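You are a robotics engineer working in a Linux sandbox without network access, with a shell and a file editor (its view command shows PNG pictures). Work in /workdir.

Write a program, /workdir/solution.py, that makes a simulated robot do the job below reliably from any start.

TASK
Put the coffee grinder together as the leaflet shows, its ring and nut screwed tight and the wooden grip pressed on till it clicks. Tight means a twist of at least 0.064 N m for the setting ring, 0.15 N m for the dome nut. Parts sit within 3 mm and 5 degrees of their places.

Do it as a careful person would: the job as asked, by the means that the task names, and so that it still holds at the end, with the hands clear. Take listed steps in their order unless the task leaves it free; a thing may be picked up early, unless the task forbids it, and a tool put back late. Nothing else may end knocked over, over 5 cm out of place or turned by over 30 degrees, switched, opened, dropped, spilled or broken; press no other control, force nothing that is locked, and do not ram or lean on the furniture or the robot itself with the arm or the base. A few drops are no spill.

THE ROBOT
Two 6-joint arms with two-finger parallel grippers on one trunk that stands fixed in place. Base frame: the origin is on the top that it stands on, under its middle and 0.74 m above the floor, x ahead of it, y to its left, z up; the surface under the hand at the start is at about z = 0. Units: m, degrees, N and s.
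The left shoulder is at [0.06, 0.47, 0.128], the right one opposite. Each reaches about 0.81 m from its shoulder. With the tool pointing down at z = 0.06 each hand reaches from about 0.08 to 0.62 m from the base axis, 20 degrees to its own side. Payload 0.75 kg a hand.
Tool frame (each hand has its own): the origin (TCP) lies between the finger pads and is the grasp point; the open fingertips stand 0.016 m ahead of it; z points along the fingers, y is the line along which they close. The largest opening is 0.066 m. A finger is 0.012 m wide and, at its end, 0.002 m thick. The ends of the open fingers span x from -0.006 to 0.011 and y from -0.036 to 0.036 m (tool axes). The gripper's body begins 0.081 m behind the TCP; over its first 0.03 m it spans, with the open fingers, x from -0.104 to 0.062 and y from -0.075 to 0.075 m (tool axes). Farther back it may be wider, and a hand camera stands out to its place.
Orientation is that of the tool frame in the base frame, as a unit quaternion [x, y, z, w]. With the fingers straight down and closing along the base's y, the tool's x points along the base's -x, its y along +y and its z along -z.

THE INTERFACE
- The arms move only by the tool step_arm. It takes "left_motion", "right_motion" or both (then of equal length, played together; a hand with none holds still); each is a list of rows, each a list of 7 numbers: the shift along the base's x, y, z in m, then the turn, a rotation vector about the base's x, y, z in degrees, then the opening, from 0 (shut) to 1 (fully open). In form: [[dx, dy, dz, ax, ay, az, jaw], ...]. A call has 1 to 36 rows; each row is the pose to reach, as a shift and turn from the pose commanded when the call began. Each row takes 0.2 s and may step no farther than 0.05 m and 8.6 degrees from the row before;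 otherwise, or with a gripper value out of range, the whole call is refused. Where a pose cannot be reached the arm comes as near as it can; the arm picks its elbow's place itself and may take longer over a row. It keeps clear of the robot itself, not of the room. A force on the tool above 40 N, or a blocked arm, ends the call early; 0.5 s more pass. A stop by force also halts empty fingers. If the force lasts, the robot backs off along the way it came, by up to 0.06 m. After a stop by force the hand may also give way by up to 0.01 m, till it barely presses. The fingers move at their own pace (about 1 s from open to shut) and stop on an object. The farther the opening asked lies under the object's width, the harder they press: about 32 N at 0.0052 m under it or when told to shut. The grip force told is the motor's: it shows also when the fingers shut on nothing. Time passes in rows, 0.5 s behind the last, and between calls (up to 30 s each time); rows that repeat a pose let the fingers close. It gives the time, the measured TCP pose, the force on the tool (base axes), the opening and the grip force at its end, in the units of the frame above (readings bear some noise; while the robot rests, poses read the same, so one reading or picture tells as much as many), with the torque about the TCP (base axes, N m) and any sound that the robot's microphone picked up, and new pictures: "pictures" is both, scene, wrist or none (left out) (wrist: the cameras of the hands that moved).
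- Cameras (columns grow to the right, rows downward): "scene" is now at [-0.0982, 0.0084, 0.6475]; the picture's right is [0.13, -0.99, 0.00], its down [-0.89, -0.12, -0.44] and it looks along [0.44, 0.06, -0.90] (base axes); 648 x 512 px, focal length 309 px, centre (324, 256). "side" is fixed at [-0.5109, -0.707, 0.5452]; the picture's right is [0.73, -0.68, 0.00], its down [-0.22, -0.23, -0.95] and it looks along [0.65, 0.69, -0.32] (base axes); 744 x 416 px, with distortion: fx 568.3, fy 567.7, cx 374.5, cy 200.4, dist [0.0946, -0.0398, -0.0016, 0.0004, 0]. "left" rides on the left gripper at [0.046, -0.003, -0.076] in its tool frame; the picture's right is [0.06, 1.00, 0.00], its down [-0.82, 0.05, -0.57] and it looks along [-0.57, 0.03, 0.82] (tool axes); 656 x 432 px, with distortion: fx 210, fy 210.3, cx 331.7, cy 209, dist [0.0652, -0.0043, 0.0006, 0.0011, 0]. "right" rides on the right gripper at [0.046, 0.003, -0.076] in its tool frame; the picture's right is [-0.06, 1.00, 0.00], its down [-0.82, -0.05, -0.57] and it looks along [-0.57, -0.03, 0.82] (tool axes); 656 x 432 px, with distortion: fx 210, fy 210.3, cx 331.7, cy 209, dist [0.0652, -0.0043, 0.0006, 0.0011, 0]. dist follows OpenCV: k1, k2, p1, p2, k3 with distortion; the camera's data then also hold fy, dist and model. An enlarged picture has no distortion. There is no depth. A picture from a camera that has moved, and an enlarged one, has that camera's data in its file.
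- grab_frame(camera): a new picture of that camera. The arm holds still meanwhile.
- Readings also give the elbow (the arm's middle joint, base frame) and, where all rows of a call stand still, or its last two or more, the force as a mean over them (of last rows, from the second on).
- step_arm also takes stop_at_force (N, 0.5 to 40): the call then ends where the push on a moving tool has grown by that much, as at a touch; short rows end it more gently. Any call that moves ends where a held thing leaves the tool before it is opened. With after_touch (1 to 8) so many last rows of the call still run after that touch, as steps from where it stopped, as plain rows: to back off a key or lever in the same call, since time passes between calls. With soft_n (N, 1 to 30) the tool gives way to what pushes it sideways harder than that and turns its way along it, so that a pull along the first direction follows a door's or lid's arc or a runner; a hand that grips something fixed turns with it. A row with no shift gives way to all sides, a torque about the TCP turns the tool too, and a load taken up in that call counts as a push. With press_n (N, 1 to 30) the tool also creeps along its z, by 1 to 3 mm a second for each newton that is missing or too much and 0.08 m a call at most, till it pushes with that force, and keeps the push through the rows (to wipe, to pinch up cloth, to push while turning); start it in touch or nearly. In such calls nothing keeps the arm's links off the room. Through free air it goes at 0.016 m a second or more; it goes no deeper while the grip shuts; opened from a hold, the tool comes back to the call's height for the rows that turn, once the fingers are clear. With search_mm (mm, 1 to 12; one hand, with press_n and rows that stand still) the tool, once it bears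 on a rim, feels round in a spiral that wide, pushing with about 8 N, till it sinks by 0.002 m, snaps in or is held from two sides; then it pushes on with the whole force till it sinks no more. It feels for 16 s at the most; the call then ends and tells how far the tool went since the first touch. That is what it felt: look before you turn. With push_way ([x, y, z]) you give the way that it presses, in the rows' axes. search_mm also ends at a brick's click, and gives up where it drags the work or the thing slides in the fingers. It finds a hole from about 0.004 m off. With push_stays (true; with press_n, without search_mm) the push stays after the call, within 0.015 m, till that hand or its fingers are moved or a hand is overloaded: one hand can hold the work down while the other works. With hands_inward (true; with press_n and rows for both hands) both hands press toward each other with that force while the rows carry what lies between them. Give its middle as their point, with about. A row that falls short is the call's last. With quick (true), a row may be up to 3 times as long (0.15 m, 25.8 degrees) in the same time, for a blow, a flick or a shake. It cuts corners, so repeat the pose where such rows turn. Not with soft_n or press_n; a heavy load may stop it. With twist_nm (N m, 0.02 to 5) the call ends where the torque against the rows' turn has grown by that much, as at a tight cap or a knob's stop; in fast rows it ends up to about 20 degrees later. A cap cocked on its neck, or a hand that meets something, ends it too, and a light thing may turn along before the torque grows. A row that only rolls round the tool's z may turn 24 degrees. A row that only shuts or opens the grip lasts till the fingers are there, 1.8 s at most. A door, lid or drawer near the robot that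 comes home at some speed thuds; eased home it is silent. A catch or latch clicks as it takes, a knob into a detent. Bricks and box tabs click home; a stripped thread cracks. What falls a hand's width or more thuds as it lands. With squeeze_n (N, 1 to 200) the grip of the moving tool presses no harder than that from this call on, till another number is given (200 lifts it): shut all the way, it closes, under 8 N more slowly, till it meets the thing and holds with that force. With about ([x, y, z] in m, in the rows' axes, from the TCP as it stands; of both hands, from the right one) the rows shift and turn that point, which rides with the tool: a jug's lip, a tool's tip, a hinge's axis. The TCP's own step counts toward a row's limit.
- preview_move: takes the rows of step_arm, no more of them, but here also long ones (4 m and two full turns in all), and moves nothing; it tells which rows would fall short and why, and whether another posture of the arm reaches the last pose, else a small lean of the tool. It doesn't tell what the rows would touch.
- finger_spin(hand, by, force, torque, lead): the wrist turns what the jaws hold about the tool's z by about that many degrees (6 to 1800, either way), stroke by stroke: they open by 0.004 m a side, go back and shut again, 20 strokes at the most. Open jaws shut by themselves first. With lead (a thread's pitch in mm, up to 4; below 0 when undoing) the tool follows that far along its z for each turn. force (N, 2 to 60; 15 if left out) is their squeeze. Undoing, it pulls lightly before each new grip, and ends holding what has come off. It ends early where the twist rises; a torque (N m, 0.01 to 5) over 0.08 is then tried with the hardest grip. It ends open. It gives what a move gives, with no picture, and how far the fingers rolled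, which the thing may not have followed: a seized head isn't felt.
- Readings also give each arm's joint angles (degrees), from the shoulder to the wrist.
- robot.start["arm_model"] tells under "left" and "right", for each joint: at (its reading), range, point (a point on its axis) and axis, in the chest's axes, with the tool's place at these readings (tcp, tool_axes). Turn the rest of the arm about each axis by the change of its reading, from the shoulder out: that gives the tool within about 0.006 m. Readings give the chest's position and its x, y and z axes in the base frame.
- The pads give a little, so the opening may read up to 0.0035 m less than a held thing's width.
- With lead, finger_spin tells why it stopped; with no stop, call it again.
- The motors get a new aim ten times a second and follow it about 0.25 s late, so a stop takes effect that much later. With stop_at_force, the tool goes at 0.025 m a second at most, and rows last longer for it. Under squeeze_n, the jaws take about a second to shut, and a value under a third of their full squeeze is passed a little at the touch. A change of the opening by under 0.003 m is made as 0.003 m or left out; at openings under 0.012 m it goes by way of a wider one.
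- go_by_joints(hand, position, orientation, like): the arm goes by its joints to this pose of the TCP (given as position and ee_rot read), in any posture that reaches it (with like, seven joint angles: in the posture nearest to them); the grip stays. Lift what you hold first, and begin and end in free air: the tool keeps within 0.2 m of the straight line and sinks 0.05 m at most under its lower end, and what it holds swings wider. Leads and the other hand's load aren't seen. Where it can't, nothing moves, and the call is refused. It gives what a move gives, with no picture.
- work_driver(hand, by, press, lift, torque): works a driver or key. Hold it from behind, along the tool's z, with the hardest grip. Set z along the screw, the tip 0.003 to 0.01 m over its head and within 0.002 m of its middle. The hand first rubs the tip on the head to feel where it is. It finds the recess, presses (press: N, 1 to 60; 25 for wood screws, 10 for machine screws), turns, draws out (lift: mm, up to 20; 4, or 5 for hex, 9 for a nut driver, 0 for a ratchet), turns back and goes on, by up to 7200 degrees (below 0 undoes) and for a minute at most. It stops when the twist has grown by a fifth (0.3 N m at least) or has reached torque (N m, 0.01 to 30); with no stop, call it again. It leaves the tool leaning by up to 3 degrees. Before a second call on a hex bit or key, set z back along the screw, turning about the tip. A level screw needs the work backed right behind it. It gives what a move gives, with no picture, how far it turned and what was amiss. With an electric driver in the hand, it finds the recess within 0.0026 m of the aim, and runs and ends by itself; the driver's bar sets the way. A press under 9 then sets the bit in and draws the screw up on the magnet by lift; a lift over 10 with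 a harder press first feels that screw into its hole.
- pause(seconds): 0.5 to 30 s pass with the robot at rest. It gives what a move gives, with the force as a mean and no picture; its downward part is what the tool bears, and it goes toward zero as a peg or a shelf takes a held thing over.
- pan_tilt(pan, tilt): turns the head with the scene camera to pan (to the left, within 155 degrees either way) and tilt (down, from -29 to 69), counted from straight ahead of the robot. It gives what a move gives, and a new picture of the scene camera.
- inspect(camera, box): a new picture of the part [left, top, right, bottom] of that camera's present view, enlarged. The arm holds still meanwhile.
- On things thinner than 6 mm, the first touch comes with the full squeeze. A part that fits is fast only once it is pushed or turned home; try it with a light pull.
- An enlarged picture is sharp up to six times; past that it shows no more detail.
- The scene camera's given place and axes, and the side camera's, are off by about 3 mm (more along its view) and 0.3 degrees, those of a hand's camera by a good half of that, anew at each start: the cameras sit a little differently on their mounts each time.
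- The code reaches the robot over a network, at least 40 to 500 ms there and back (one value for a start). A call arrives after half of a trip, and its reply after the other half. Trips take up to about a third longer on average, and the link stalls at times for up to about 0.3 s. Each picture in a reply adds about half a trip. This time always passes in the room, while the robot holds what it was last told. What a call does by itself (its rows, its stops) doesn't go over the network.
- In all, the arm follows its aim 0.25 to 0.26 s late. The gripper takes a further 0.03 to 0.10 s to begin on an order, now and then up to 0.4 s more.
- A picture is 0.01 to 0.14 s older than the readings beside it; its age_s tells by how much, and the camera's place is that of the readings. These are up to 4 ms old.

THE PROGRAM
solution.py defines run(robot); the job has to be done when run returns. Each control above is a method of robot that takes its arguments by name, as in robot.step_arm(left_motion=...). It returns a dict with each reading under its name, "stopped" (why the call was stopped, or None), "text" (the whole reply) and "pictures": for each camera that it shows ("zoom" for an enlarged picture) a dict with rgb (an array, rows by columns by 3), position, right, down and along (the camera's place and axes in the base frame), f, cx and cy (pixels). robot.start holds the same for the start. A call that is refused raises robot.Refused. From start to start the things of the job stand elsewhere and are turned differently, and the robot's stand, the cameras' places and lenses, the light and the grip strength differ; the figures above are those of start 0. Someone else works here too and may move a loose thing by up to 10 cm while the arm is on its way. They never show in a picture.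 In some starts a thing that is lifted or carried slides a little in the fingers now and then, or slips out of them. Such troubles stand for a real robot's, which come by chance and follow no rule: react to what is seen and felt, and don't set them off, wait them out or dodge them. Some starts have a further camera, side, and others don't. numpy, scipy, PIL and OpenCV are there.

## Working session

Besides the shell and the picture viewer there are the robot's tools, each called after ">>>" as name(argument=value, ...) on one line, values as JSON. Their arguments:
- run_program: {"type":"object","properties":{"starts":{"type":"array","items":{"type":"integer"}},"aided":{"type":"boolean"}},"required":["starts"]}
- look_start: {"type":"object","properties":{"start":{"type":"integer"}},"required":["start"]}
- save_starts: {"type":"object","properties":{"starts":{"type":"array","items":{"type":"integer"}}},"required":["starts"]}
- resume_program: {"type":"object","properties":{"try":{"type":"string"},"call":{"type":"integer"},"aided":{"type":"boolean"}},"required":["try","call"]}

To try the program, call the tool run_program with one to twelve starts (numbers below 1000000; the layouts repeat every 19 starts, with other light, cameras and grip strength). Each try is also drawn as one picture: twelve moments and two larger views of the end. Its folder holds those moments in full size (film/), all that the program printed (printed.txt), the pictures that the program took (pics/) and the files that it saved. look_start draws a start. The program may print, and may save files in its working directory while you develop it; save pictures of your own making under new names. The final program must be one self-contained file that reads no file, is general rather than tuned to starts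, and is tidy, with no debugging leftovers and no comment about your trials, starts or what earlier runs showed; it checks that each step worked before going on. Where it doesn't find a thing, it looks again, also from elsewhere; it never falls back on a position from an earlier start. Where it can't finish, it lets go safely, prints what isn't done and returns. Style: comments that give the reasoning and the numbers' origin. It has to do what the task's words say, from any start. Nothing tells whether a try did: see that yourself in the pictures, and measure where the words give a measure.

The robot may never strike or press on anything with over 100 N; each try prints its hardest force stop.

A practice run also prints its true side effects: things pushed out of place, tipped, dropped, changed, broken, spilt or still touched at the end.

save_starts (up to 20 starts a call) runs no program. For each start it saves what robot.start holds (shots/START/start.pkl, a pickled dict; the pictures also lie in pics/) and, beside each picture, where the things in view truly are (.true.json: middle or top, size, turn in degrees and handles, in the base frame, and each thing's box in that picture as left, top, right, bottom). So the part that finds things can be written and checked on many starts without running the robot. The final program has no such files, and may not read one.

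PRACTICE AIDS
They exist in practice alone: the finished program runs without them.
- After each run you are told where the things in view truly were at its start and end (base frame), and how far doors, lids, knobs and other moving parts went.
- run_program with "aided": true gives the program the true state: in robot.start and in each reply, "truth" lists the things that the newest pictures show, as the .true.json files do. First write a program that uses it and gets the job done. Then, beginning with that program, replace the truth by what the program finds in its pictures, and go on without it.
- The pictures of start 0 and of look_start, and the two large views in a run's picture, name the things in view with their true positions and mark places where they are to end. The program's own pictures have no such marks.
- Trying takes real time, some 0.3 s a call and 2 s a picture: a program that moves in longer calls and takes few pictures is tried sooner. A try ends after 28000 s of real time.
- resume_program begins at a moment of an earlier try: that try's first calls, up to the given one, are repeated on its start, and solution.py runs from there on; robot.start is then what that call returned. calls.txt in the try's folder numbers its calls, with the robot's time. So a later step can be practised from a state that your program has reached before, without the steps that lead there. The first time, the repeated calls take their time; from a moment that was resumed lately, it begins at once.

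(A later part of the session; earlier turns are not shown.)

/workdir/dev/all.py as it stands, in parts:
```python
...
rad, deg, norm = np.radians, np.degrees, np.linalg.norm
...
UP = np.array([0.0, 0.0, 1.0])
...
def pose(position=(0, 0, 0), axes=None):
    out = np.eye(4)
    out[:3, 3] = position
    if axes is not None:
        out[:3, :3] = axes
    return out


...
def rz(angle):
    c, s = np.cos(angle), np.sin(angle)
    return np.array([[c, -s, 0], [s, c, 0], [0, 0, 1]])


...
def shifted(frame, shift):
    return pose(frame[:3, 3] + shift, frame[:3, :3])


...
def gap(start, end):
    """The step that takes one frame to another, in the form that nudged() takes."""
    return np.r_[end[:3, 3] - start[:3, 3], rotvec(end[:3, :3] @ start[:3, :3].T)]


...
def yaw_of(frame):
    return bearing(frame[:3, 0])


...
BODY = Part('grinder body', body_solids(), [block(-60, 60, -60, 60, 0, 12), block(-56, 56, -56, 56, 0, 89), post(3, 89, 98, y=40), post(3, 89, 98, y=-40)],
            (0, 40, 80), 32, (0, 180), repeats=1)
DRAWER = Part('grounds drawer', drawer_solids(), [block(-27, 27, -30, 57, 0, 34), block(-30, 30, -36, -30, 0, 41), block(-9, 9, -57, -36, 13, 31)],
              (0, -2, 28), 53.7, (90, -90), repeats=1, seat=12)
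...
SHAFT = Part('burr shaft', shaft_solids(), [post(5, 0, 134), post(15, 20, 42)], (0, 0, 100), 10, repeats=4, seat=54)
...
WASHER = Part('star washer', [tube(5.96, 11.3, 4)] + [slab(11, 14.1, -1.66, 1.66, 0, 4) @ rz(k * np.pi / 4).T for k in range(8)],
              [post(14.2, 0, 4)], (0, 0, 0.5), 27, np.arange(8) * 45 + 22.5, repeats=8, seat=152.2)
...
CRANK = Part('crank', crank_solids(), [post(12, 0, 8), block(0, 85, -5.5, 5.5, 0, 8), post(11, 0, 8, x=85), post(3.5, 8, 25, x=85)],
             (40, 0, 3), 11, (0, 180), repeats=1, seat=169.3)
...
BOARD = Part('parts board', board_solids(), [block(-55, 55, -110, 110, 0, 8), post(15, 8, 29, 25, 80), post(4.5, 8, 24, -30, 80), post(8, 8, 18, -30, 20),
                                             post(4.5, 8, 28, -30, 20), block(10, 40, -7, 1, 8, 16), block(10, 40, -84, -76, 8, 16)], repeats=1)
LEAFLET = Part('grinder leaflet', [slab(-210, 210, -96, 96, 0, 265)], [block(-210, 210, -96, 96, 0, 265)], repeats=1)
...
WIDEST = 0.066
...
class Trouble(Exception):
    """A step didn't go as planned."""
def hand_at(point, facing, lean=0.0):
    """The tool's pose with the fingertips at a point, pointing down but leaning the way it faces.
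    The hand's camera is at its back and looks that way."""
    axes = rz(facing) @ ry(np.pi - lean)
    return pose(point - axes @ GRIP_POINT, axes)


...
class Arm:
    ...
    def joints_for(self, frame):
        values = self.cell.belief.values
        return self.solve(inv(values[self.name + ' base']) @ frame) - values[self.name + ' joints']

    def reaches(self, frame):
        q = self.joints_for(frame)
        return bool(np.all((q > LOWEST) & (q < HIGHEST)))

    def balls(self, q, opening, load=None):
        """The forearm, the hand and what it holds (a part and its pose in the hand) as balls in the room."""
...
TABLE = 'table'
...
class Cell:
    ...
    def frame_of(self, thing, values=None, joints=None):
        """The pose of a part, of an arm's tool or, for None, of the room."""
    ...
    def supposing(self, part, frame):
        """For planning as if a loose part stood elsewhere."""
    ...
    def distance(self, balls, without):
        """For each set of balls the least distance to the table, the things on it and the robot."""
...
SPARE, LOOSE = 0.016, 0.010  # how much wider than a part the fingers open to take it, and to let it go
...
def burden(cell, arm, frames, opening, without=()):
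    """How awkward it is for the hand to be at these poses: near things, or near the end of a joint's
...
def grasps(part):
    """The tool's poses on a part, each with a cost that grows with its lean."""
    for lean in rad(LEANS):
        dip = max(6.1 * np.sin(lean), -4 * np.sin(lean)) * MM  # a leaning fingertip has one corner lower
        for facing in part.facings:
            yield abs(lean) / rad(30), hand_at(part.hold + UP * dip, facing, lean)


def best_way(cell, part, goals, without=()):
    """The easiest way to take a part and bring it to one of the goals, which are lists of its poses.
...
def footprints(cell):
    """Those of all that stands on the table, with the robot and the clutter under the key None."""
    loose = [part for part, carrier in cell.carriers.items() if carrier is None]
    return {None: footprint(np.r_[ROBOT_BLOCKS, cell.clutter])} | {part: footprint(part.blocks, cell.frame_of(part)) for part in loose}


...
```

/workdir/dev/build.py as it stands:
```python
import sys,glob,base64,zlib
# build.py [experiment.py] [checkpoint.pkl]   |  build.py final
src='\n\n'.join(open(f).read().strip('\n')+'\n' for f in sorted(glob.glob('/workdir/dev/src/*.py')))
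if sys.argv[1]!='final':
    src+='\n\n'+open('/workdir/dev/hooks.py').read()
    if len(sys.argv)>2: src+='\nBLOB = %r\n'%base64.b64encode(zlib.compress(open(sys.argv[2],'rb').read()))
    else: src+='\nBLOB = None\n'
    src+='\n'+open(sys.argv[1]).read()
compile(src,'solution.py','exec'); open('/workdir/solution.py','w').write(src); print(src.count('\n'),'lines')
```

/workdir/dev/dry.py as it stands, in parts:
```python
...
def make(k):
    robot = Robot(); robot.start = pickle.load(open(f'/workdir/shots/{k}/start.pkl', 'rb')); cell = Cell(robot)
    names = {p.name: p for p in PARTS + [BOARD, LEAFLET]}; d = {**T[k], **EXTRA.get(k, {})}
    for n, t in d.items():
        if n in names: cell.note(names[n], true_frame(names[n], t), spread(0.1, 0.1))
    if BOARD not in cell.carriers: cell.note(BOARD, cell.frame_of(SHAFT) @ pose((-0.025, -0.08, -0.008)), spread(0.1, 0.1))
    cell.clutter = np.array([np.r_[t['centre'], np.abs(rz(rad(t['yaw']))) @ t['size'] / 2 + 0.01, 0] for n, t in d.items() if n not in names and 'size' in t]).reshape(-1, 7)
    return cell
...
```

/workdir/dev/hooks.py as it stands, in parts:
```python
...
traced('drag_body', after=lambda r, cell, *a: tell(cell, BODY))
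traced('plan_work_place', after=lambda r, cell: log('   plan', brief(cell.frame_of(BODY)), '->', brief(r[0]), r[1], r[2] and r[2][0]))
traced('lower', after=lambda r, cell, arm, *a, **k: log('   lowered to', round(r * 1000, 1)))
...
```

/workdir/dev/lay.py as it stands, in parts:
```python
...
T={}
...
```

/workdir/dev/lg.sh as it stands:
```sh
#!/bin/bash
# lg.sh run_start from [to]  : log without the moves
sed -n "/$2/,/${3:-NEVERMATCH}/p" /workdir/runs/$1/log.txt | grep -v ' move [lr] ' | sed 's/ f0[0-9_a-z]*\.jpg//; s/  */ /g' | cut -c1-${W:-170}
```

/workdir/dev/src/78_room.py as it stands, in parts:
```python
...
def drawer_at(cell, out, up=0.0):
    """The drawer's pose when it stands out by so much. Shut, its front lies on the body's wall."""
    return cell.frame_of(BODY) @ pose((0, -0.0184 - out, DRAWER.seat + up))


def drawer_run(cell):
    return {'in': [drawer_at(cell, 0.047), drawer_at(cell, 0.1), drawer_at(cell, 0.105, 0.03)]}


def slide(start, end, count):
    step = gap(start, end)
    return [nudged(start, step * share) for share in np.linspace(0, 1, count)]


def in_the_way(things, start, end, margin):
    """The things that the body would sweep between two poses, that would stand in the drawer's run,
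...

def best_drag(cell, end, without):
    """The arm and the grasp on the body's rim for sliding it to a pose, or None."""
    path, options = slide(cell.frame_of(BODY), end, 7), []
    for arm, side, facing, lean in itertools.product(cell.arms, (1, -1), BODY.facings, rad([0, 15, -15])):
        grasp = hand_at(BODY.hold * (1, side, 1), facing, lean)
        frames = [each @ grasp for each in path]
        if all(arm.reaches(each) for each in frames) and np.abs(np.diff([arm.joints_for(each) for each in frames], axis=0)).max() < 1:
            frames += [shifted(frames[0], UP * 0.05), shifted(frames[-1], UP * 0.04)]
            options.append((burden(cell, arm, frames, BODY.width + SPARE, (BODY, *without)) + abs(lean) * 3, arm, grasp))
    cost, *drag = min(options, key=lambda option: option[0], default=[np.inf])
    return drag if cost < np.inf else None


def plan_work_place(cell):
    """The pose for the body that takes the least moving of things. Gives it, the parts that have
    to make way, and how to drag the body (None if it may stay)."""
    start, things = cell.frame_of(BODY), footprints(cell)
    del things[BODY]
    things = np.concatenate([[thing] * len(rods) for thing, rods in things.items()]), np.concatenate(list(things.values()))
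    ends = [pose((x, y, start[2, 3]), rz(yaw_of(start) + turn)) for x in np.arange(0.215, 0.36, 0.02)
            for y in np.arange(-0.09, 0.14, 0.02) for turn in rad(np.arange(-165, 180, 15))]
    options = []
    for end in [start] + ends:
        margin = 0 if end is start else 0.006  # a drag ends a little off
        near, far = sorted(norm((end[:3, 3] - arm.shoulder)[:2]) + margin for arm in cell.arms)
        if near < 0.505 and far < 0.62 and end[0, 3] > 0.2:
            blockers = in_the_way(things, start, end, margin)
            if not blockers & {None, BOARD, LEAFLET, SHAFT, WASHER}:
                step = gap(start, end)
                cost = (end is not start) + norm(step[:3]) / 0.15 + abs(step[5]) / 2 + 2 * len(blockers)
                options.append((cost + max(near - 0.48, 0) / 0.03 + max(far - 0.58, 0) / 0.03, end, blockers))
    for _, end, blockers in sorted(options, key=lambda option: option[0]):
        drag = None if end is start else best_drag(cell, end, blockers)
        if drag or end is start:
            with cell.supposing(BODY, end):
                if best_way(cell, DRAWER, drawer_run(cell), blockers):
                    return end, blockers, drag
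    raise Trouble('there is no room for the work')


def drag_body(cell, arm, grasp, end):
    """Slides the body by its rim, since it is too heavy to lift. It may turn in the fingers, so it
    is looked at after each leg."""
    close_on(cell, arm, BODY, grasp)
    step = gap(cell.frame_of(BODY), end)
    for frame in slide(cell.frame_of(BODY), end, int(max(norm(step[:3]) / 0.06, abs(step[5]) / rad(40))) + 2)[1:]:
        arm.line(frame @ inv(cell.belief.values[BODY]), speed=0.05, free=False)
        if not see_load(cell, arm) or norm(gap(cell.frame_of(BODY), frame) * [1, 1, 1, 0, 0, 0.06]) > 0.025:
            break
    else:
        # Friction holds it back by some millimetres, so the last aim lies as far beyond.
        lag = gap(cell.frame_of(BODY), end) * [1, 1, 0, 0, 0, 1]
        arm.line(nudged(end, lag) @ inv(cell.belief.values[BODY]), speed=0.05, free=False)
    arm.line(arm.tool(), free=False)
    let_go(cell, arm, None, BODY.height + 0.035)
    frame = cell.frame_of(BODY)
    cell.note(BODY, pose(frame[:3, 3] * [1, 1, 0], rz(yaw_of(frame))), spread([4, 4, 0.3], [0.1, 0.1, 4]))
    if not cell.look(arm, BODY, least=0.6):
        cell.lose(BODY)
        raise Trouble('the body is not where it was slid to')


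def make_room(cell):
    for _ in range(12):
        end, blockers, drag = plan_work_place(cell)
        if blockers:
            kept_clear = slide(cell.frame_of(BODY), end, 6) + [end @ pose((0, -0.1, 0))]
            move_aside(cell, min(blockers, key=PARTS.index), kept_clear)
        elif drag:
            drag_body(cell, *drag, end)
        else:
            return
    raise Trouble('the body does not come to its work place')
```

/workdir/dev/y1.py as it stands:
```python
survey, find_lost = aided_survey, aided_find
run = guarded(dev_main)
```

```bash
cd /workdir/dev; python3 - <<'E'
def sub(p,a,b,n=1):
    s=open(p).read(); assert s.count(a)>=1,(p,a); open(p,'w').write(s.replace(a,b))
sub('src/78_room.py',"[drawer_at(cell, 0.047), drawer_at(cell, 0.1), drawer_at(cell, 0.105, 0.03)]","[drawer_at(cell, 0.047), drawer_at(cell, 0.12, -0.008), drawer_at(cell, 0.12, 0.03)]")
s=open('src/78_room.py').read()
a=s.index('def best_drag'); b=s.index('def drag_body')
s=s[:a]+'''def best_drag(cell, end, without):
    """The cost, the arm and the grasp on the body's rim for sliding it to a pose."""
    path, options = slide(cell.frame_of(BODY), end, 7), [(np.inf, None, None)]
    for arm, side, facing, lean in itertools.product(cell.arms, (1, -1), BODY.facings, rad([0, 15, -15])):
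        grasp = hand_at(BODY.hold * (1, side, 1), facing, lean)
        frames = [each @ grasp for each in path]
        if all(arm.reaches(each) for each in frames) and np.abs(np.diff([arm.joints_for(each) for each in frames], axis=0)).max() < 1:
            frames += [shifted(frames[0], UP * 0.05), shifted(frames[-1], UP * 0.04)]
            options.append((burden(cell, arm, frames, BODY.width + SPARE, (BODY, *without)) + abs(lean) * 3, arm, grasp))
    return min(options, key=lambda option: option[0])


def work_places(cell):
    """Poses for the body, each with a rough cost and the parts that would have to make way, the cheapest first."""
    start, things = cell.frame_of(BODY), footprints(cell)
    del things[BODY]
    things = np.concatenate([[thing] * len(rods) for thing, rods in things.items()]), np.concatenate(list(things.values()))
    ends = [pose((x, y, start[2, 3]), rz(yaw_of(start) + turn)) for x in np.arange(0.215, 0.36, 0.02)
            for y in np.arange(-0.11, 0.2, 0.02) for turn in rad(np.arange(-160, 181, 20))]
    options = []
    for end in [start] + ends:
        margin = 0 if end is start else 0.006  # a drag ends a little off
        near, far = sorted(norm((end[:3, 3] - arm.shoulder)[:2]) + margin for arm in cell.arms)
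        if near < 0.505 and far < 0.7 and end[0, 3] > 0.195:  # the nearer hand has to stand upright over the nut
            blockers = in_the_way(things, start, end, margin)
            if not blockers & {None, BOARD, LEAFLET, SHAFT, WASHER}:
                step = gap(start, end)
                cost = 1.5 * (end is not start) + norm(step[:3]) / 0.15 + abs(step[5]) / 2 + 2 * len(blockers)
                options.append((cost + max(near - 0.48, 0) / 0.03 + max(far - 0.58, 0) / 0.03, end, blockers))
    return sorted(options, key=lambda option: option[0])


def plan_work_place(cell):
    """The pose for the body that makes the least work. Gives it, the parts that have to make way,
    and the arm and grasp to drag the body (no arm if it may stay)."""
    start, least, best, tried = cell.frame_of(BODY), np.inf, None, 0
    for cost, end, blockers in work_places(cell):
        if cost + 0.7 >= least or (best and tried > 25):
            break
        with cell.supposing(BODY, end):
            run = drawer_run(cell)['in']
            cost += min(lean / 2 + burden(cell, arm, [each @ grasp for each in run], WIDEST, (DRAWER, *blockers))
                        for (lean, grasp), arm in itertools.product(grasps(DRAWER), cell.arms))
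        drag = (0, None, None) if np.allclose(end, start) or cost >= least else best_drag(cell, end, blockers)
        if cost + drag[0] < least:
            tried += 1
            with cell.supposing(BODY, end):
                cost += drag[0] + 2 * (DRAWER not in blockers and not best_way(cell, DRAWER, drawer_run(cell), blockers))
                if cost < least and best_way(cell, SHAFT, {0: [end @ pose(UP * up, rz(yaw)) for up in (0.054, 0.12)] for yaw in [0]}, blockers):
                    least, best = cost, (end, blockers, *drag[1:])
    if not best:
        raise Trouble('there is no room for the work')
    return best


'''+s[b:]
s=s.replace("{0: [end @ pose(UP * up, rz(yaw)) for up in (0.054, 0.12)] for yaw in [0]}","{yaw: [end @ pose(UP * up, rz(yaw)) for up in (0.054, 0.12)] for yaw in SHAFT.yaws}")
s=s.replace('''        end, blockers, drag = plan_work_place(cell)''','''        end, blockers, arm, grasp = plan_work_place(cell)''').replace('''        elif drag:
            drag_body(cell, *drag, end)''','''        elif arm:
            drag_body(cell, arm, grasp, end)''')
open('src/78_room.py','w').write(s)
sub('hooks.py',"r[1], r[2] and r[2][0]))","r[1], r[2]))")
E
export OMP_NUM_THREADS=1; (python3 dry.py 0 1 2 3 4 5 6 7 8 9 > d1.txt 2>&1 &  python3 dry.py 10 11 12 13 14 15 16 17 18 > d2.txt 2>&1; wait); cat d1.txt d2.txt; python3 - <<'E'
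from dry import *
cell=make(15); print(T[15]['crank'],T[15]['parts board'])
for cost,g in grasps(CRANK):
    for arm in cell.arms:
        picks=[shifted(cell.frame_of(CRANK)@g,UP*u) for u in (0.002,0.015,0.05)]
        Q=[arm.joints_for(p) for p in picks]
        if arm.reaches(picks[0]): print(arm,round(cost,1),deg(Q[0]),cell.distance(np.array([arm.balls(q,0.027) for q in Q]),(TABLE,*cell.arms,CRANK))*1000,[arm.reaches(p) for p in picks])
E
```

```text
0 (0.35,0.11,-63) drawer:l-15 burr:l-15 shaft:l45 spring:l45 hopper:l15 ring:l15 washer:l15 spacer:r45 hr-80 - - hr-70 crank:l30 nut:l0 hr-80 | 434s cpu 8
1 (0.33,0.19,117) body:l0 DRAG(0.29,0.05,137) drawer:l15 ASIDE(0.16,0.18,0) drawer:l-15 burr:l0 shaft:r15 spring:r15 hopper:l15 ring:r15 washer:r15 spacer:l-15 hr-80 - - hr-80 crank:r15 nut:l15 hr-80 | 533s cpu 13
2 (0.28,0.04,-51) body:l0 DRAG(0.27,0.05,-151) drawer:l15 burr:l0 shaft:r15 spring:r15 hopper:l0 ring:r-30 washer:r15 spacer:l0 hr-80 - - - crank:r-15 nut:r15 hr-80 | 503s cpu 11
3 (0.22,0.13,-86) body:l0 DRAG(0.21,0.11,-166) drawer:l0 ASIDE(0.20,0.30,-150) drawer:l15 burr:l-30 shaft:r30 spring:r30 hopper:l0 ring:l0 washer:r30 spacer:r45 hr-80 - - - crank:r-15 nut:r30 hr-80 | 492s cpu 11
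4 (0.37,0.14,-82) body:l0 DRAG(0.33,0.13,-22) drawer:l-15 burr:l0 shaft:r45 spring:l0 hopper:l0 ring:l0 washer:l45 spacer:l0 hr-80 - - - crank:l0 nut:l15 hr-80 | 455s cpu 9
5 (0.32,0.03,-7) body:l0 DRAG(0.23,0.03,153) drawer:l-15 burr:l0 shaft:r15 spring:r15 hopper:l0 ring:r-30 washer:r15 spacer:r15 hr-80 - - hr-70 crank:r0 nut:l0 hr-70 | 534s cpu 13
6 (0.27,0.02,-100) body:l0 DRAG(0.23,0.03,-160) drawer:l15 burr:l-15 shaft:r15 spring:r15 hopper:l0 ring:l0 washer:r15 spacer:r15 hr-80 - - - crank:r0 nut:r15 hr-80 | 478s cpu 12
7 (0.26,0.13,-19) drawer:l-15 burr:l0 shaft:r45 spring:l0 hopper:l15 ring:l0 washer:l45 spacer:l0 hr-80 hr-80 - - crank:r0 ASIDE(0.22,-0.16,60) crank:l-15 nut:l30 hr-80 | 486s cpu 8
8 (0.33,0.09,-15) body:l0 DRAG(0.31,0.09,-35) drawer:l-15 burr:l0 shaft:r30 spring:l15 hopper:l0 ring:r30 washer:l15 spacer:r30 hr-80 - - hr-80 crank:l0 nut:r30 hr-80 | 496s cpu 9
9 (0.32,0.08,-84) body:l0 DRAG(0.33,0.09,-124) drawer:l-15 burr:l0 shaft:r30 spring:l15 hopper:l0 ring:l30 washer:l30 spacer:r30 hr-80 - - hr-70 crank:l15 nut:r30 hr-80 | 490s cpu 10
10 (0.14,0.24,68) crank:r-15 ASIDE(0.12,-0.24,180) nut:l-15 ASIDE(0.16,-0.04,90) body:l0 DRAG(0.21,0.09,88) drawer:l-15 burr:l0 shaft:l30 spring:l0 hopper:l0 ring:l0 washer:l0 spacer:l0 hr-80 - - - crank:r15 ASIDE(0.12,-0.24,60) crank:r-30 nut:r30 hr-80 | 503s cpu 13
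11 (0.29,0.05,8) spacer:r15 ASIDE(0.16,-0.08,90) TROUBLE neither hand can move the grounds drawer | 70s cpu 15
12 (0.20,0.16,-178) drawer:l-15 burr:l0 shaft:r45 spring:l0 hopper:l0 ring:l15 washer:l45 spacer:l0 - - - hr-80 crank:r15 TROUBLE the right hand cannot go straight there | 377s cpu 6
13 (0.33,0.20,119) body:l0 DRAG(0.21,0.15,99) drawer:l-15 burr:l0 shaft:l15 spring:l0 hopper:l0 ring:l0 washer:l0 spacer:l15 hr-80 - - - crank:r30 nut:l30 hr-80 | 457s cpu 11
14 (0.18,0.10,118) ring:l0 ASIDE(0.36,-0.02,-60) body:l0 DRAG(0.21,0.09,118) drawer:l-15 burr:l0 shaft:r30 spring:l0 hopper:l0 ring:l0 washer:l15 spacer:l15 hr-80 - - - crank:r15 nut:l0 hr-80 | 458s cpu 9
15 (0.20,0.21,178) spring:l-15 ASIDE(0.16,0.00,-150) ring:r15 ASIDE(0.28,-0.04,-120) body:l0 DRAG(0.21,0.13,178) drawer:l15 burr:l0 shaft:r30 spring:l-15 hopper:l0 ring:l0 washer:l15 spacer:l-15 hr-80 - - - crank:r-15 ASIDE(0.48,-0.12,-150) crank:r30 nut:l-15 TROUBLE the left hand finds no free way | 484s cpu 15
16 (0.20,-0.01,126) body:l0 DRAG(0.21,-0.03,146) drawer:l-15 burr:l0 shaft:r15 spring:r0 hopper:r30 ring:l15 washer:r0 spacer:r0 hr-80 hl-80 - hr-70 crank:r0 nut:r0 hl-80 | 471s cpu 9
17 (0.40,0.33,-29) hopper:l-15 ASIDE(0.10,0.22,0) body:l0 DRAG(0.33,0.15,-29) drawer:l-30 burr:l0 shaft:r45 spring:l0 hopper:l15 ring:l0 washer:l30 spacer:l0 hr-80 - - - crank:r30 nut:l0 hr-80 | 500s cpu 12
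18 (0.31,0.08,34) body:l0 DRAG(0.29,0.05,-26) drawer:l45 ASIDE(0.46,-0.16,-150) drawer:r30 burr:l0 shaft:r15 spring:r15 hopper:l15 ring:l0 washer:r15 spacer:r15 hr-80 hr-80 - - crank:r15 nut:r15 hr-80 | 511s cpu 16
{'name': 'crank', 'centre': [0.132, -0.065, 0.02], 'size': [0.108, 0.024, 0.025], 'yaw': 144.0, 'tilt': 8, 'foot_top_z': [0.0, 0.039]} {'name': 'parts board', 'centre': [0.228, -0.146, 0.015], 'size': [0.11, 0.22, 0.029], 'yaw': -111.0, 'tilt': 0, 'foot_top_z': [0.0, 0.029], 'box': [-15, -34, 142, 130]}
right hand 0.5 [ 72.7  17.3 108.3  18.4  51.  -82.6] [ 3.6 16.6 51.6] [True, True, True]
right hand 0.5 [ 72.   17.3 108.8  18.5  50.8  96.6] [ 3.6 16.6 51.6] [True, True, True]
right hand 1.0 [  65.2   17.5  112.6   39.3   50.8 -104.5] [ 3.7 16.7 51.7] [True, True, True]
right hand 1.0 [ 64.5  17.9 112.9  39.5  50.6  74.5] [ 3.7 16.7 32. ] [True, True, True]
right hand 1.5 [  58.4   20.9  115.2   57.4   56.8 -124.4] [ 3.9 16.9 51.3] [True, True, True]
```

```bash
cd /workdir/dev; python3 build.py y1.py
```

```text
2004 lines
```

>>> run_program(starts=[0,2,4,14,16], aided=true)

```text
start 0: the program ran to its end; ended at 255 s after 144 calls; force stops 0; side effects: none; picture: runs/024_start0/film.png
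truly, at the start (base frame, m): grinder body middle [0.351, 0.108, 0.049], turned -63.0 degrees; grounds drawer middle [0.215, 0.287, 0.02], turned 30.0 degrees; ring burr middle [0.082, 0.331, 0.012], turned -63.0 degrees; burr shaft middle [0.332, -0.161, 0.075], turned -104.0 degrees; spring middle [0.458, -0.105, 0.012], turned 55.0 degrees; copper hopper middle [0.408, 0.33, 0.03], turned -23.0 degrees; star washer middle [0.287, -0.093, 0.02], turned -104.0 degrees; spacer middle [0.526, 0.054, 0.007], turned -111.0 degrees; crank middle [0.15, -0.034, 0.013], turned -118.0 degrees; setting ring middle [0.411, 0.229, 0.007], turned 106.0 degrees; dome nut middle [0.22, 0.182, 0.01], turned 87.0 degrees; wooden grip middle [0.179, 0.1, 0.018], turned 140.0 degrees; parts board middle [0.26, -0.118, 0.015], turned -104.0 degrees; grinder leaflet middle [0.593, 0.327, 0.133], turned -88.0 degrees; blue pane middle [0.25, -0.407, 0.046], turned -90.0 degrees; leaf pane middle [0.335, -0.407, 0.046], turned -90.0 degrees
truly, at the end (base frame, m): grinder body middle [0.322, 0.074, 0.049], turned 177.0 degrees; grounds drawer middle [0.323, 0.092, 0.032], turned 177.0 degrees; ring burr middle [0.082, 0.331, 0.012], turned -63.0 degrees; burr shaft middle [0.332, -0.161, 0.075], turned -104.0 degrees; spring middle [0.458, -0.105, 0.012], turned 55.0 degrees; copper hopper middle [0.408, 0.33, 0.03], turned -23.0 degrees; star washer middle [0.287, -0.093, 0.02], turned -104.0 degrees; spacer middle [0.526, 0.054, 0.007], turned -111.0 degrees; crank middle [0.15, -0.034, 0.013], turned -118.0 degrees; setting ring middle [0.411, 0.229, 0.007], turned 106.0 degrees; dome nut middle [0.22, 0.182, 0.01], turned 87.0 degrees; wooden grip middle [0.179, 0.1, 0.018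], turned 140.0 degrees; tulip pane middle [0.25, -0.493, 0.046], turned -90.0 degrees; amber pane middle [0.335, -0.493, 0.046], turned -90.0 degrees; blue pane middle [0.42, -0.493, 0.046], turned -90.0 degrees; blue pane middle [0.25, -0.407, 0.046], turned -90.0 degrees
truly, parts that move: hall door handle turns from 0 (shut) to 40 (open) degrees: -0 at the start, -0 to -0 on the way, -0 at the end
Trouble: the left hand met something over the ring burr.
Trouble: the left hand met something over the ring burr.
Trouble: the left hand met something over the ring burr.
Trouble: the left hand met something over the ring burr.
Trouble: the left hand met something over the ring burr.
Trouble: the left hand met something over the ring burr.
[144|255] ine 1828, in attempt
    return step(cell)
  File "solution.py", line 1596, in put_burr_in
    leave_on(cell, put_on(cell, BURR, [], free=0.009))
                   ~~~~~~^^^^^^^^^^^^^^^^^^^^^^^^^^^^
  File "solution.py", line 1948, in g
    try: r = f(*a, **k)
             ~^^^^^^^^^
  File "solution.py", line 1551, in put_on
    arm, yaw = fetch(cell, part, goals)
               ~~~~~^^^^^^^^^^^^^^^^^^^
  File "solution.py", line 1331, in fetch
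    take(cell, way[0], part, way[1])
    ~~~~^^^^^^^^^^^^^^^^^^^^^^^^^^^^
  File "solution.py", line 1215, in take
    close_on(cell, arm, part, grasp)
    ~~~~~~~~^^^^^^^^^^^^^^^^^^^^^^^^
  File "solution.py", line 1948, in g
    try: r = f(*a, **k)
             ~^^^^^^^^^
  File "solution.py", line 1192, in close_on
    raise Trouble(f'the {arm} met something over the {part}')
<run_path>.Trouble: the left hand met something over the ring burr

calls 144 real 297

start 2: the program ran to its end; ended at 15 s after 9 calls; force stops 0; side effects: none; picture: runs/024_start2/film.png
truly, at the start (base frame, m): grinder body middle [0.285, 0.039, 0.049], turned -51.0 degrees; grounds drawer middle [0.173, 0.339, 0.02], turned 84.0 degrees; ring burr middle [0.135, 0.228, 0.012], turned -114.0 degrees; burr shaft middle [0.34, -0.168, 0.075], turned -92.0 degrees; spring middle [0.117, -0.134, 0.012], turned 17.0 degrees; copper hopper middle [0.317, 0.341, 0.03], turned -46.0 degrees; star washer middle [0.283, -0.111, 0.02], turned -92.0 degrees; spacer middle [0.402, 0.051, 0.007], turned -140.0 degrees; crank middle [0.464, -0.191, 0.013], turned 113.0 degrees; setting ring middle [0.055, -0.103, 0.007], turned -17.0 degrees; dome nut middle [0.352, -0.26, 0.01], turned 24.0 degrees; wooden grip middle [0.134, -0.015, 0.018], turned 153.0 degrees; amber pane middle [0.37, -0.457, 0.046], turned -90.0 degrees; blue pane middle [0.37, -0.543, 0.046], turned -90.0 degrees; window leaflet middle [0.559, -0.49, 0.133], turned -90.0 degrees; leaf pane middle [0.285, -0.457, 0.046], turned -90.0 degrees
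truly, at the end (base frame, m): grinder body middle [0.285, 0.039, 0.049], turned -51.0 degrees; grounds drawer middle [0.173, 0.339, 0.02], turned 84.0 degrees; ring burr middle [0.135, 0.228, 0.012], turned -114.0 degrees; burr shaft middle [0.34, -0.168, 0.075], turned -92.0 degrees; spring middle [0.117, -0.134, 0.012], turned 17.0 degrees; copper hopper middle [0.317, 0.341, 0.03], turned -46.0 degrees; star washer middle [0.283, -0.111, 0.02], turned -92.0 degrees; spacer middle [0.402, 0.051, 0.007], turned -140.0 degrees; crank middle [0.464, -0.191, 0.013], turned 113.0 degrees; setting ring middle [0.055, -0.103, 0.007], turned -17.0 degrees; dome nut middle [0.352, -0.26, 0.01], turned 24.0 degrees; wooden grip middle [0.134, -0.015, 0.018], turned 153.0 degrees; tulip pane middle [0.2, -0.543, 0.046], turned -90.0 degrees; amber pane middle [0.285, -0.543, 0.046], turned -90.0 degrees; blue pane middle [0.37, -0.543, 0.046], turned -90.0 degrees; blue pane middle [0.2, -0.457, 0.046], turned -90.0 degrees
[9|14] ~~~~^^^^^^^
  File "solution.py", line 1978, in dev_main
    log('=====', name); attempt(cell, step)
                        ~~~~~~~^^^^^^^^^^^^
  File "solution.py", line 1828, in attempt
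    return step(cell)
  File "solution.py", line 1799, in prepare
    calibrate(cell, arm)
    ~~~~~~~~~^^^^^^^^^^^
  File "solution.py", line 1783, in calibrate
    thing = min((BODY, BOARD), key=lambda part: norm(cell.frame_of(part)[:3, 3] - arm.shoulder) - 0.2 * (part is BODY))
  File "solution.py", line 1783, in <lambda>
    thing = min((BODY, BOARD), key=lambda part: norm(cell.frame_of(part)[:3, 3] - arm.shoulder) - 0.2 * (part is BODY))
                                                     ~~~~~~~~~~~~~^^^^^^
  File "solution.py", line 930, in frame_of
    return self.frame_of(self.carriers[thing], values, joints) @ values[thing]
                         ~~~~~~~~~~~~~^^^^^^^
KeyError: parts board

calls 9 real 16

start 4: the program ran to its end; ended at 302 s after 205 calls; force stops 0; side effects: none; picture: runs/024_start4/film.png
truly, at the start (base frame, m): grinder body middle [0.366, 0.14, 0.049], turned -82.0 degrees; grounds drawer middle [0.238, 0.354, 0.02], turned 108.0 degrees; ring burr middle [0.234, 0.466, 0.012], turned 167.0 degrees; burr shaft middle [0.366, -0.239, 0.075], turned -115.0 degrees; spring middle [0.414, 0.034, 0.012], turned 124.0 degrees; copper hopper middle [0.415, 0.359, 0.03], turned -146.0 degrees; star washer middle [0.335, -0.164, 0.02], turned -115.0 degrees; spacer middle [0.221, 0.071, 0.007], turned 37.0 degrees; crank middle [0.214, 0.006, 0.013], turned -169.0 degrees; setting ring middle [0.191, 0.172, 0.007], turned 123.0 degrees; dome nut middle [0.474, 0.056, 0.01], turned -1.0 degrees; wooden grip middle [0.476, -0.05, 0.018], turned 4.0 degrees; parts board middle [0.304, -0.182, 0.015], turned -115.0 degrees; leaf pane middle [0.335, -0.407, 0.046], turned -90.0 degrees; amber pane middle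 [0.42, -0.407, 0.046], turned -90.0 degrees; blue pane middle [0.25, -0.407, 0.046], turned -90.0 degrees
truly, at the end (base frame, m): grinder body middle [0.332, 0.13, 0.049], turned -21.0 degrees; grounds drawer middle [0.325, 0.113, 0.032], turned -21.0 degrees; ring burr middle [0.332, 0.13, 0.087], turned 159.0 degrees; burr shaft middle [0.378, -0.073, 0.01], turned -97.0 degrees; spring middle [0.414, 0.034, 0.012], turned 124.0 degrees; copper hopper middle [0.415, 0.359, 0.03], turned -146.0 degrees; star washer middle [0.334, -0.166, 0.02], turned -116.0 degrees; spacer middle [0.221, 0.071, 0.007], turned 37.0 degrees; crank middle [0.214, 0.006, 0.013], turned -169.0 degrees; setting ring middle [0.191, 0.172, 0.007], turned 123.0 degrees; dome nut middle [0.474, 0.056, 0.01], turned -1.0 degrees; wooden grip middle [0.476, -0.05, 0.018], turned 4.0 degrees; parts board middle [0.303, -0.184, 0.015], turned -116.0 degrees; leaf pane middle [0.335, -0.407, 0.046], turned -90.0 degrees; blue pane middle [0.25, -0.407, 0.046], turned -90.0 degrees; amber pane middle [0.42, -0.407, 0.046], turned -90.0 degrees
truly, parts that move: hall door handle turns from 0 (shut) to 40 (open) degrees: -0 at the start, -0 to -0 on the way, -0 at the end
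Trouble: the burr shaft does not go down onto its seat.
Trouble: the burr shaft did not stay where it was put.
Trouble: the right hand cannot go straight there.
Trouble: the right hand cannot go straight there.
Trouble: the right hand cannot go straight there.
Trouble: the right hand cannot go straight there.
[205|302] Traceback (most recent call last):
  File "solution.py", line 1996, in run
    try: main(robot)
         ~~~~^^^^^^^
  File "solution.py", line 1978, in dev_main
    log('=====', name); attempt(cell, step)
                        ~~~~~~~^^^^^^^^^^^^
  File "solution.py", line 1826, in attempt
    free_hands(cell)
    ~~~~~~~~~~^^^^^^
  File "solution.py", line 1948, in g
    try: r = f(*a, **k)
             ~^^^^^^^^^
  File "solution.py", line 1816, in free_hands
    arm.line(backed(arm.tool(), 0.03), speed=0.06)
    ~~~~~~~~^^^^^^^^^^^^^^^^^^^^^^^^^^^^^^^^^^^^^^
  File "solution.py", line 765, in line
    raise Trouble(f'the {self} cannot go straight there')
<run_path>.Trouble: the right hand cannot go straight there

calls 205 real 424

start 14: the program ran to its end; ended at 1424 s after 816 calls; force stops 0; side effects: none; picture: runs/024_start14/film.png
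truly, at the start (base frame, m): grinder body middle [0.177, 0.096, 0.049], turned 118.0 degrees; grounds drawer middle [0.361, 0.22, 0.02], turned 172.0 degrees; ring burr middle [0.236, 0.24, 0.012], turned 137.0 degrees; burr shaft middle [0.349, -0.156, 0.075], turned -87.0 degrees; spring middle [0.292, -0.017, 0.012], turned 65.0 degrees; copper hopper middle [0.233, 0.549, 0.03], turned -11.0 degrees; star washer middle [0.286, -0.105, 0.02], turned -87.0 degrees; spacer middle [0.464, 0.022, 0.007], turned -60.0 degrees; crank middle [0.212, -0.25, 0.013], turned -91.0 degrees; setting ring middle [0.328, 0.109, 0.007], turned -67.0 degrees; dome nut middle [0.444, 0.145, 0.01], turned -35.0 degrees; wooden grip middle [0.449, 0.089, 0.018], turned -52.0 degrees; parts board middle [0.268, -0.136, 0.015], turned -87.0 degrees; leaf pane middle [0.335, -0.357, 0.046], turned -90.0 degrees; blue pane middle [0.25, -0.357, 0.046], turned -90.0 degrees; amber pane middle [0.42, -0.357, 0.046], turned -90.0 degrees
truly, at the end (base frame, m): grinder body middle [0.212, 0.087, 0.049], turned 119.0 degrees; grounds drawer middle [0.228, 0.096, 0.032], turned 119.0 degrees; ring burr middle [0.213, 0.087, 0.087], turned 120.0 degrees; burr shaft middle [0.213, 0.087, 0.121], turned -71.0 degrees; spring middle [0.213, 0.086, 0.11], turned 59.0 degrees; copper hopper middle [0.213, 0.087, 0.119], turned -61.0 degrees; star washer middle [0.213, 0.087, 0.154], turned -105.0 degrees; spacer middle [0.213, 0.087, 0.163], turned -99.0 degrees; crank middle [0.231, 0.048, 0.182], turned -65.0 degrees; setting ring middle [0.213, 0.087, 0.146], turned -60.0 degrees; dome nut middle [0.214, 0.086, 0.187], turned -110.0 degrees; wooden grip middle [0.449, 0.089, 0.018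], turned -52.0 degrees; parts board middle [0.266, -0.137, 0.015], turned -87.0 degrees; tulip pane middle [0.25, -0.443, 0.046], turned -90.0 degrees; amber pane middle [0.335, -0.443, 0.046], turned -90.0 degrees; blue pane middle [0.42, -0.443, 0.046], turned -90.0 degrees
truly, parts that move: hall door handle turns from 0 (shut) to 40 (open) degrees: -0 at the start, -0 to -0 on the way, -0 at the end
Trouble: the drawer does not go into its opening.
Trouble: the setting ring is not where it was.
Trouble: the dome nut does not come tight.
calls 816 real 2942

start 16: the program ran to its end; ended at 913 s after 615 calls; force stops 0; side effects: wh gr ring is still touched; picture: runs/024_start16/film.png
truly, at the start (base frame, m): grinder body middle [0.201, -0.012, 0.049], turned 126.0 degrees; grounds drawer middle [0.361, 0.254, 0.02], turned -6.0 degrees; ring burr middle [0.144, 0.231, 0.012], turned 45.0 degrees; burr shaft middle [0.511, -0.099, 0.075], turned -62.0 degrees; spring middle [0.353, -0.353, 0.012], turned 171.0 degrees; copper hopper middle [0.403, 0.083, 0.03], turned 58.0 degrees; star washer middle [0.433, -0.079, 0.02], turned -62.0 degrees; spacer middle [0.424, -0.326, 0.007], turned 47.0 degrees; crank middle [0.332, -0.229, 0.017], turned 88.0 degrees; setting ring middle [0.239, 0.181, 0.007], turned 14.0 degrees; dome nut middle [0.477, -0.278, 0.01], turned 26.0 degrees; wooden grip middle [0.192, -0.266, 0.018], turned -45.0 degrees; parts board middle [0.429, -0.115, 0.015], turned -62.0 degrees; grinder leaflet middle [0.596, 0.244, 0.133], turned -88.0 degrees; leaf pane middle [0.335, -0.507, 0.046], turned -90.0 degrees; blue pane middle [0.25, -0.507, 0.046], turned -90.0 degrees
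truly, at the end (base frame, m): grinder body middle [0.213, -0.069, 0.049], turned 126.0 degrees; grounds drawer middle [0.228, -0.059, 0.032], turned 126.0 degrees; ring burr middle [0.213, -0.069, 0.119], turned 143.0 degrees; burr shaft middle [0.511, -0.099, 0.075], turned -62.0 degrees; spring middle [0.353, -0.353, 0.012], turned 171.0 degrees; copper hopper middle [0.403, 0.083, 0.03], turned 58.0 degrees; star washer middle [0.433, -0.079, 0.02], turned -62.0 degrees; spacer middle [0.424, -0.326, 0.007], turned 47.0 degrees; crank middle [0.332, -0.229, 0.017], turned 88.0 degrees; setting ring middle [0.239, 0.181, 0.007], turned 14.0 degrees; dome nut middle [0.477, -0.278, 0.01], turned 26.0 degrees; wooden grip middle [0.192, -0.266, 0.018], turned -45.0 degrees; parts board middle [0.429, -0.115, 0.015], turned -62.0 degrees; tulip pane middle [0.25, -0.593, 0.046], turned -90.0 degrees; amber pane middle [0.335, -0.593, 0.046], turned -90.0 degrees; blue pane middle [0.25, -0.507, 0.046], turned -90.0 degrees
truly, parts that move: hall door turns from 0 (shut) to 100 (open) degrees: 69 at the start, 69 to 69 on the way, 69 at the end; hall door handle turns from 0 (shut) to 40 (open) degrees: -0 at the start, -0 to -0 on the way, -0 at the end
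Trouble: the ring burr does not go down onto its seat.
Trouble: the ring burr does not go down onto its seat.
Trouble: the ring burr does not go down onto its seat.
Trouble: the ring burr does not go down onto its seat.
Trouble: the ring burr does not go down onto its seat.
Trouble: the ring burr does not go down onto its seat.
[615|913] Traceback (most recent call last):
  File "solution.py", line 1996, in run
    try: main(robot)
         ~~~~^^^^^^^
  File "solution.py", line 1978, in dev_main
    log('=====', name); attempt(cell, step)
                        ~~~~~~~^^^^^^^^^^^^
  File "solution.py", line 1828, in attempt
    return step(cell)
  File "solution.py", line 1596, in put_burr_in
    leave_on(cell, put_on(cell, BURR, [], free=0.009))
                   ~~~~~~^^^^^^^^^^^^^^^^^^^^^^^^^^^^
  File "solution.py", line 1948, in g
    try: r = f(*a, **k)
             ~^^^^^^^^^
  File "solution.py", line 1583, in put_on
    raise Trouble(f'the {part} does not go down onto its seat')
<run_path>.Trouble: the ring burr does not go down onto its seat

calls 615 real 1324
```

```bash
cd /workdir/dev; W=150 ./lg.sh 024_start0 '===== drawer' | grep -v '^ ' | cut -d' ' -f1-40 | head -64; grep -A3 -m1 'close_on left hand ring' ../runs/024_start0/log.txt >/dev/null; grep -m3 '>>' ../runs/024_start0/log.txt | cut -c1-400
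```

```text
[27|58] ===== drawer in
[27|58] -- plan_work_place
[27|58] plan [351. 108. 0.] yaw -63 -> [315. 70. 0.] yaw 177 set() left hand
[27|58] -- drag_body left hand
[27|58] -- close_on left hand grinder body
[27|58] grasp lean 0 facing -63
[32|74] fit left grinder body 0.94 chi 1 sd 0.4 d [-0. -0.2 0.3] [0. 0.1 0.1]
[34|77] fit left grinder body 0.92 chi 1 sd 0.3 d [ 0.1 -0.1 0.1] [-0. 0. 0.]
[38|83] grinder body: believed [350.4 107.7 0. ] yaw -62.6 lean 0.1 | true(38) [351. 109. 0.] yaw -63.0 tilt 0 top 0.098
[40|85] fit left grinder body 0.91 chi 4 sd 4.1 d [0.6 0.6 0.2] [ 0.4 2.7 -3.8]
[42|89] fit left grinder body 0.88 chi 1 sd 2.8 d [ 0.1 -0.7 -0.4] [-0.2 -0.6 0.9]
[44|92] fit left grinder body 0.89 chi 1 sd 2.8 d [ 0.2 -0.8 -0.1] [-0.5 -0.8 1.4]
[49|98] fit left grinder body 0.93 chi 0 sd 4.0 d [-0.1 0.8 0.4] [-0. -0.2 0.2]
[49|98] grinder body: believed [321.9 73.6 0. ] yaw 177.6 lean 0.0 | true(49) [322. 74. 0.] yaw 177.0 tilt 0 top 0.098
[49|98] -- plan_work_place
[49|98] plan [322. 74. 0.] yaw 178 -> [322. 74. 0.] yaw 178 set() None
[49|98] -- close_on left hand grounds drawer
[49|98] grasp lean -15 facing -60
[52|107] fit left grounds drawer 0.76 chi 4 sd 1.2 d [-1.4 1.3 0.5] [ 0.1 0.1 -0.5]
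[54|109] fit left grounds drawer 0.74 chi 0 sd 0.3 d [-0.1 -0. 0.1] [ 0.1 -0. -0. ]
[57|114] grounds drawer: believed [214.5 286.2 0. ] yaw 30.4 lean 0.1 | true(57) [214. 286. 0.] yaw 31.0 tilt 0 top 0.04
[59|116] fit left grounds drawer 0.75 chi 0 sd 1.7 d [-0.3 -0.2 0.4] [ 0.8 -0.3 0. ]
[62|123] fit left grounds drawer 0.82 chi 0 sd 1.3 d [-0.2 0.2 -0.1] [-0.2 -0.5 -0.2]
[63|123] fit left grinder body 0.92 chi 1 sd 0.7 d [-0.7 -0.3 -0.4] [0. 0. 0.]
[65|125] fit left grounds drawer 0.79 chi 0 sd 1.3 d [-0.1 -0. -0.2] [ 0. -0.1 -0. ]
[77|144] -- shut_drawer left hand
[88|161] fit left grinder body 0.95 chi 0 sd 2.0 d [ 0.1 -0.1 0. ] [-0. -0. 0.]
[89|161] fit left grounds drawer 0.72 chi 3 sd 0.8 d [-0.4 1. 0.3] [-0.6 0.1 0.1]
[89|161] grounds drawer: believed [322.8 93.1 12.1] yaw 177.3 lean 0.6 | true(89) [323. 92. 12.] yaw 177.0 tilt 0 top 0.052
[89|161] checkpoint 03 real 190
[89|161] ===== ring burr in
[89|161] -- put_on ring burr
[89|161] -- close_on left hand ring burr
[89|161] grasp lean -15 facing -33
[91|167] fit left ring burr 0.82 chi 0 sd 0.8 d [ 0.2 0.4 -0.1] [ 0. -0. 0.1]
[93|169] fit left ring burr 0.80 chi 0 sd 0.3 d [ 0.1 -0. -0.1] [ 0. -0. 0.]
[94|170] >> step_arm None left hand out of reach, approached as far as the arm can: row 2 (row 2: the arm would meet the robot's body; short by 0.008 
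[94|170] TROUBLE the left hand met something over the ring burr
[94|170] -- free_hands
[99|178] -- put_on ring burr
[99|178] -- close_on left hand ring burr
[99|178] grasp lean -15 facing -33
[101|184] fit left ring burr 0.83 chi 1 sd 0.3 d [-0.1 0.2 0. ] [ 0. -0. 0.]
[103|186] fit left ring burr 0.80 chi 3 sd 0.2 d [-0.2 -0.3 -0. ] [-0. 0. 0.]
[104|187] >> step_arm None left hand out of reach, approached as far as the arm can: row 2 (row 2: the arm would meet the robot's body; short by 0.01 
[104|187] TROUBLE the left hand met something over the ring burr
[104|187] -- free_hands
[109|196] -- put_on ring burr
[109|196] -- close_on left hand ring burr
[109|196] grasp lean -15 facing -33
[111|201] fit left ring burr 0.82 chi 2 sd 0.2 d [ 0.2 -0.2 -0.1] [-0. -0. 0.]
[113|203] fit left ring burr 0.80 chi 1 sd 0.2 d [-0.1 0.2 0.1] [0. 0. 0.]
[114|204] >> step_arm None left hand out of reach, approached as far as the arm can: row 1 (row 1: the arm would meet the robot's body; short by 0.003
[114|204] TROUBLE the left hand met something over the ring burr
[114|204] -- free_hands
[119|213] -- put_on ring burr
[119|213] -- close_on left hand ring burr
[119|213] grasp lean -15 facing -33
[121|218] fit left ring burr 0.82 chi 0 sd 0.2 d [ 0. 0.1 -0. ] [ 0. -0. 0.]
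[123|220] fit left ring burr 0.79 chi 2 sd 0.2 d [-0.2 -0.2 -0.1] [-0. 0. 0.]
[124|221] >> step_arm None left hand out of reach, approached as far as the arm can: row 2 (row 2: the arm would meet the robot's body; short by 0.009
[124|221] TROUBLE the left hand met something over the ring burr
[124|221] -- free_hands
[129|230] -- put_on ring burr
[94|170]   >> step_arm None left hand out of reach, approached as far as the arm can: row 2 (row 2: the arm would meet the robot's body; short by 0.008 m and 0.0 degrees)
[104|187]   >> step_arm None left hand out of reach, approached as far as the arm can: row 2 (row 2: the arm would meet the robot's body; short by 0.01 m and 0.0 degrees)
[114|204]   >> step_arm None left hand out of reach, approached as far as the arm can: row 1 (row 1: the arm would meet the robot's body; short by 0.003 m and 0.0 degrees)
```

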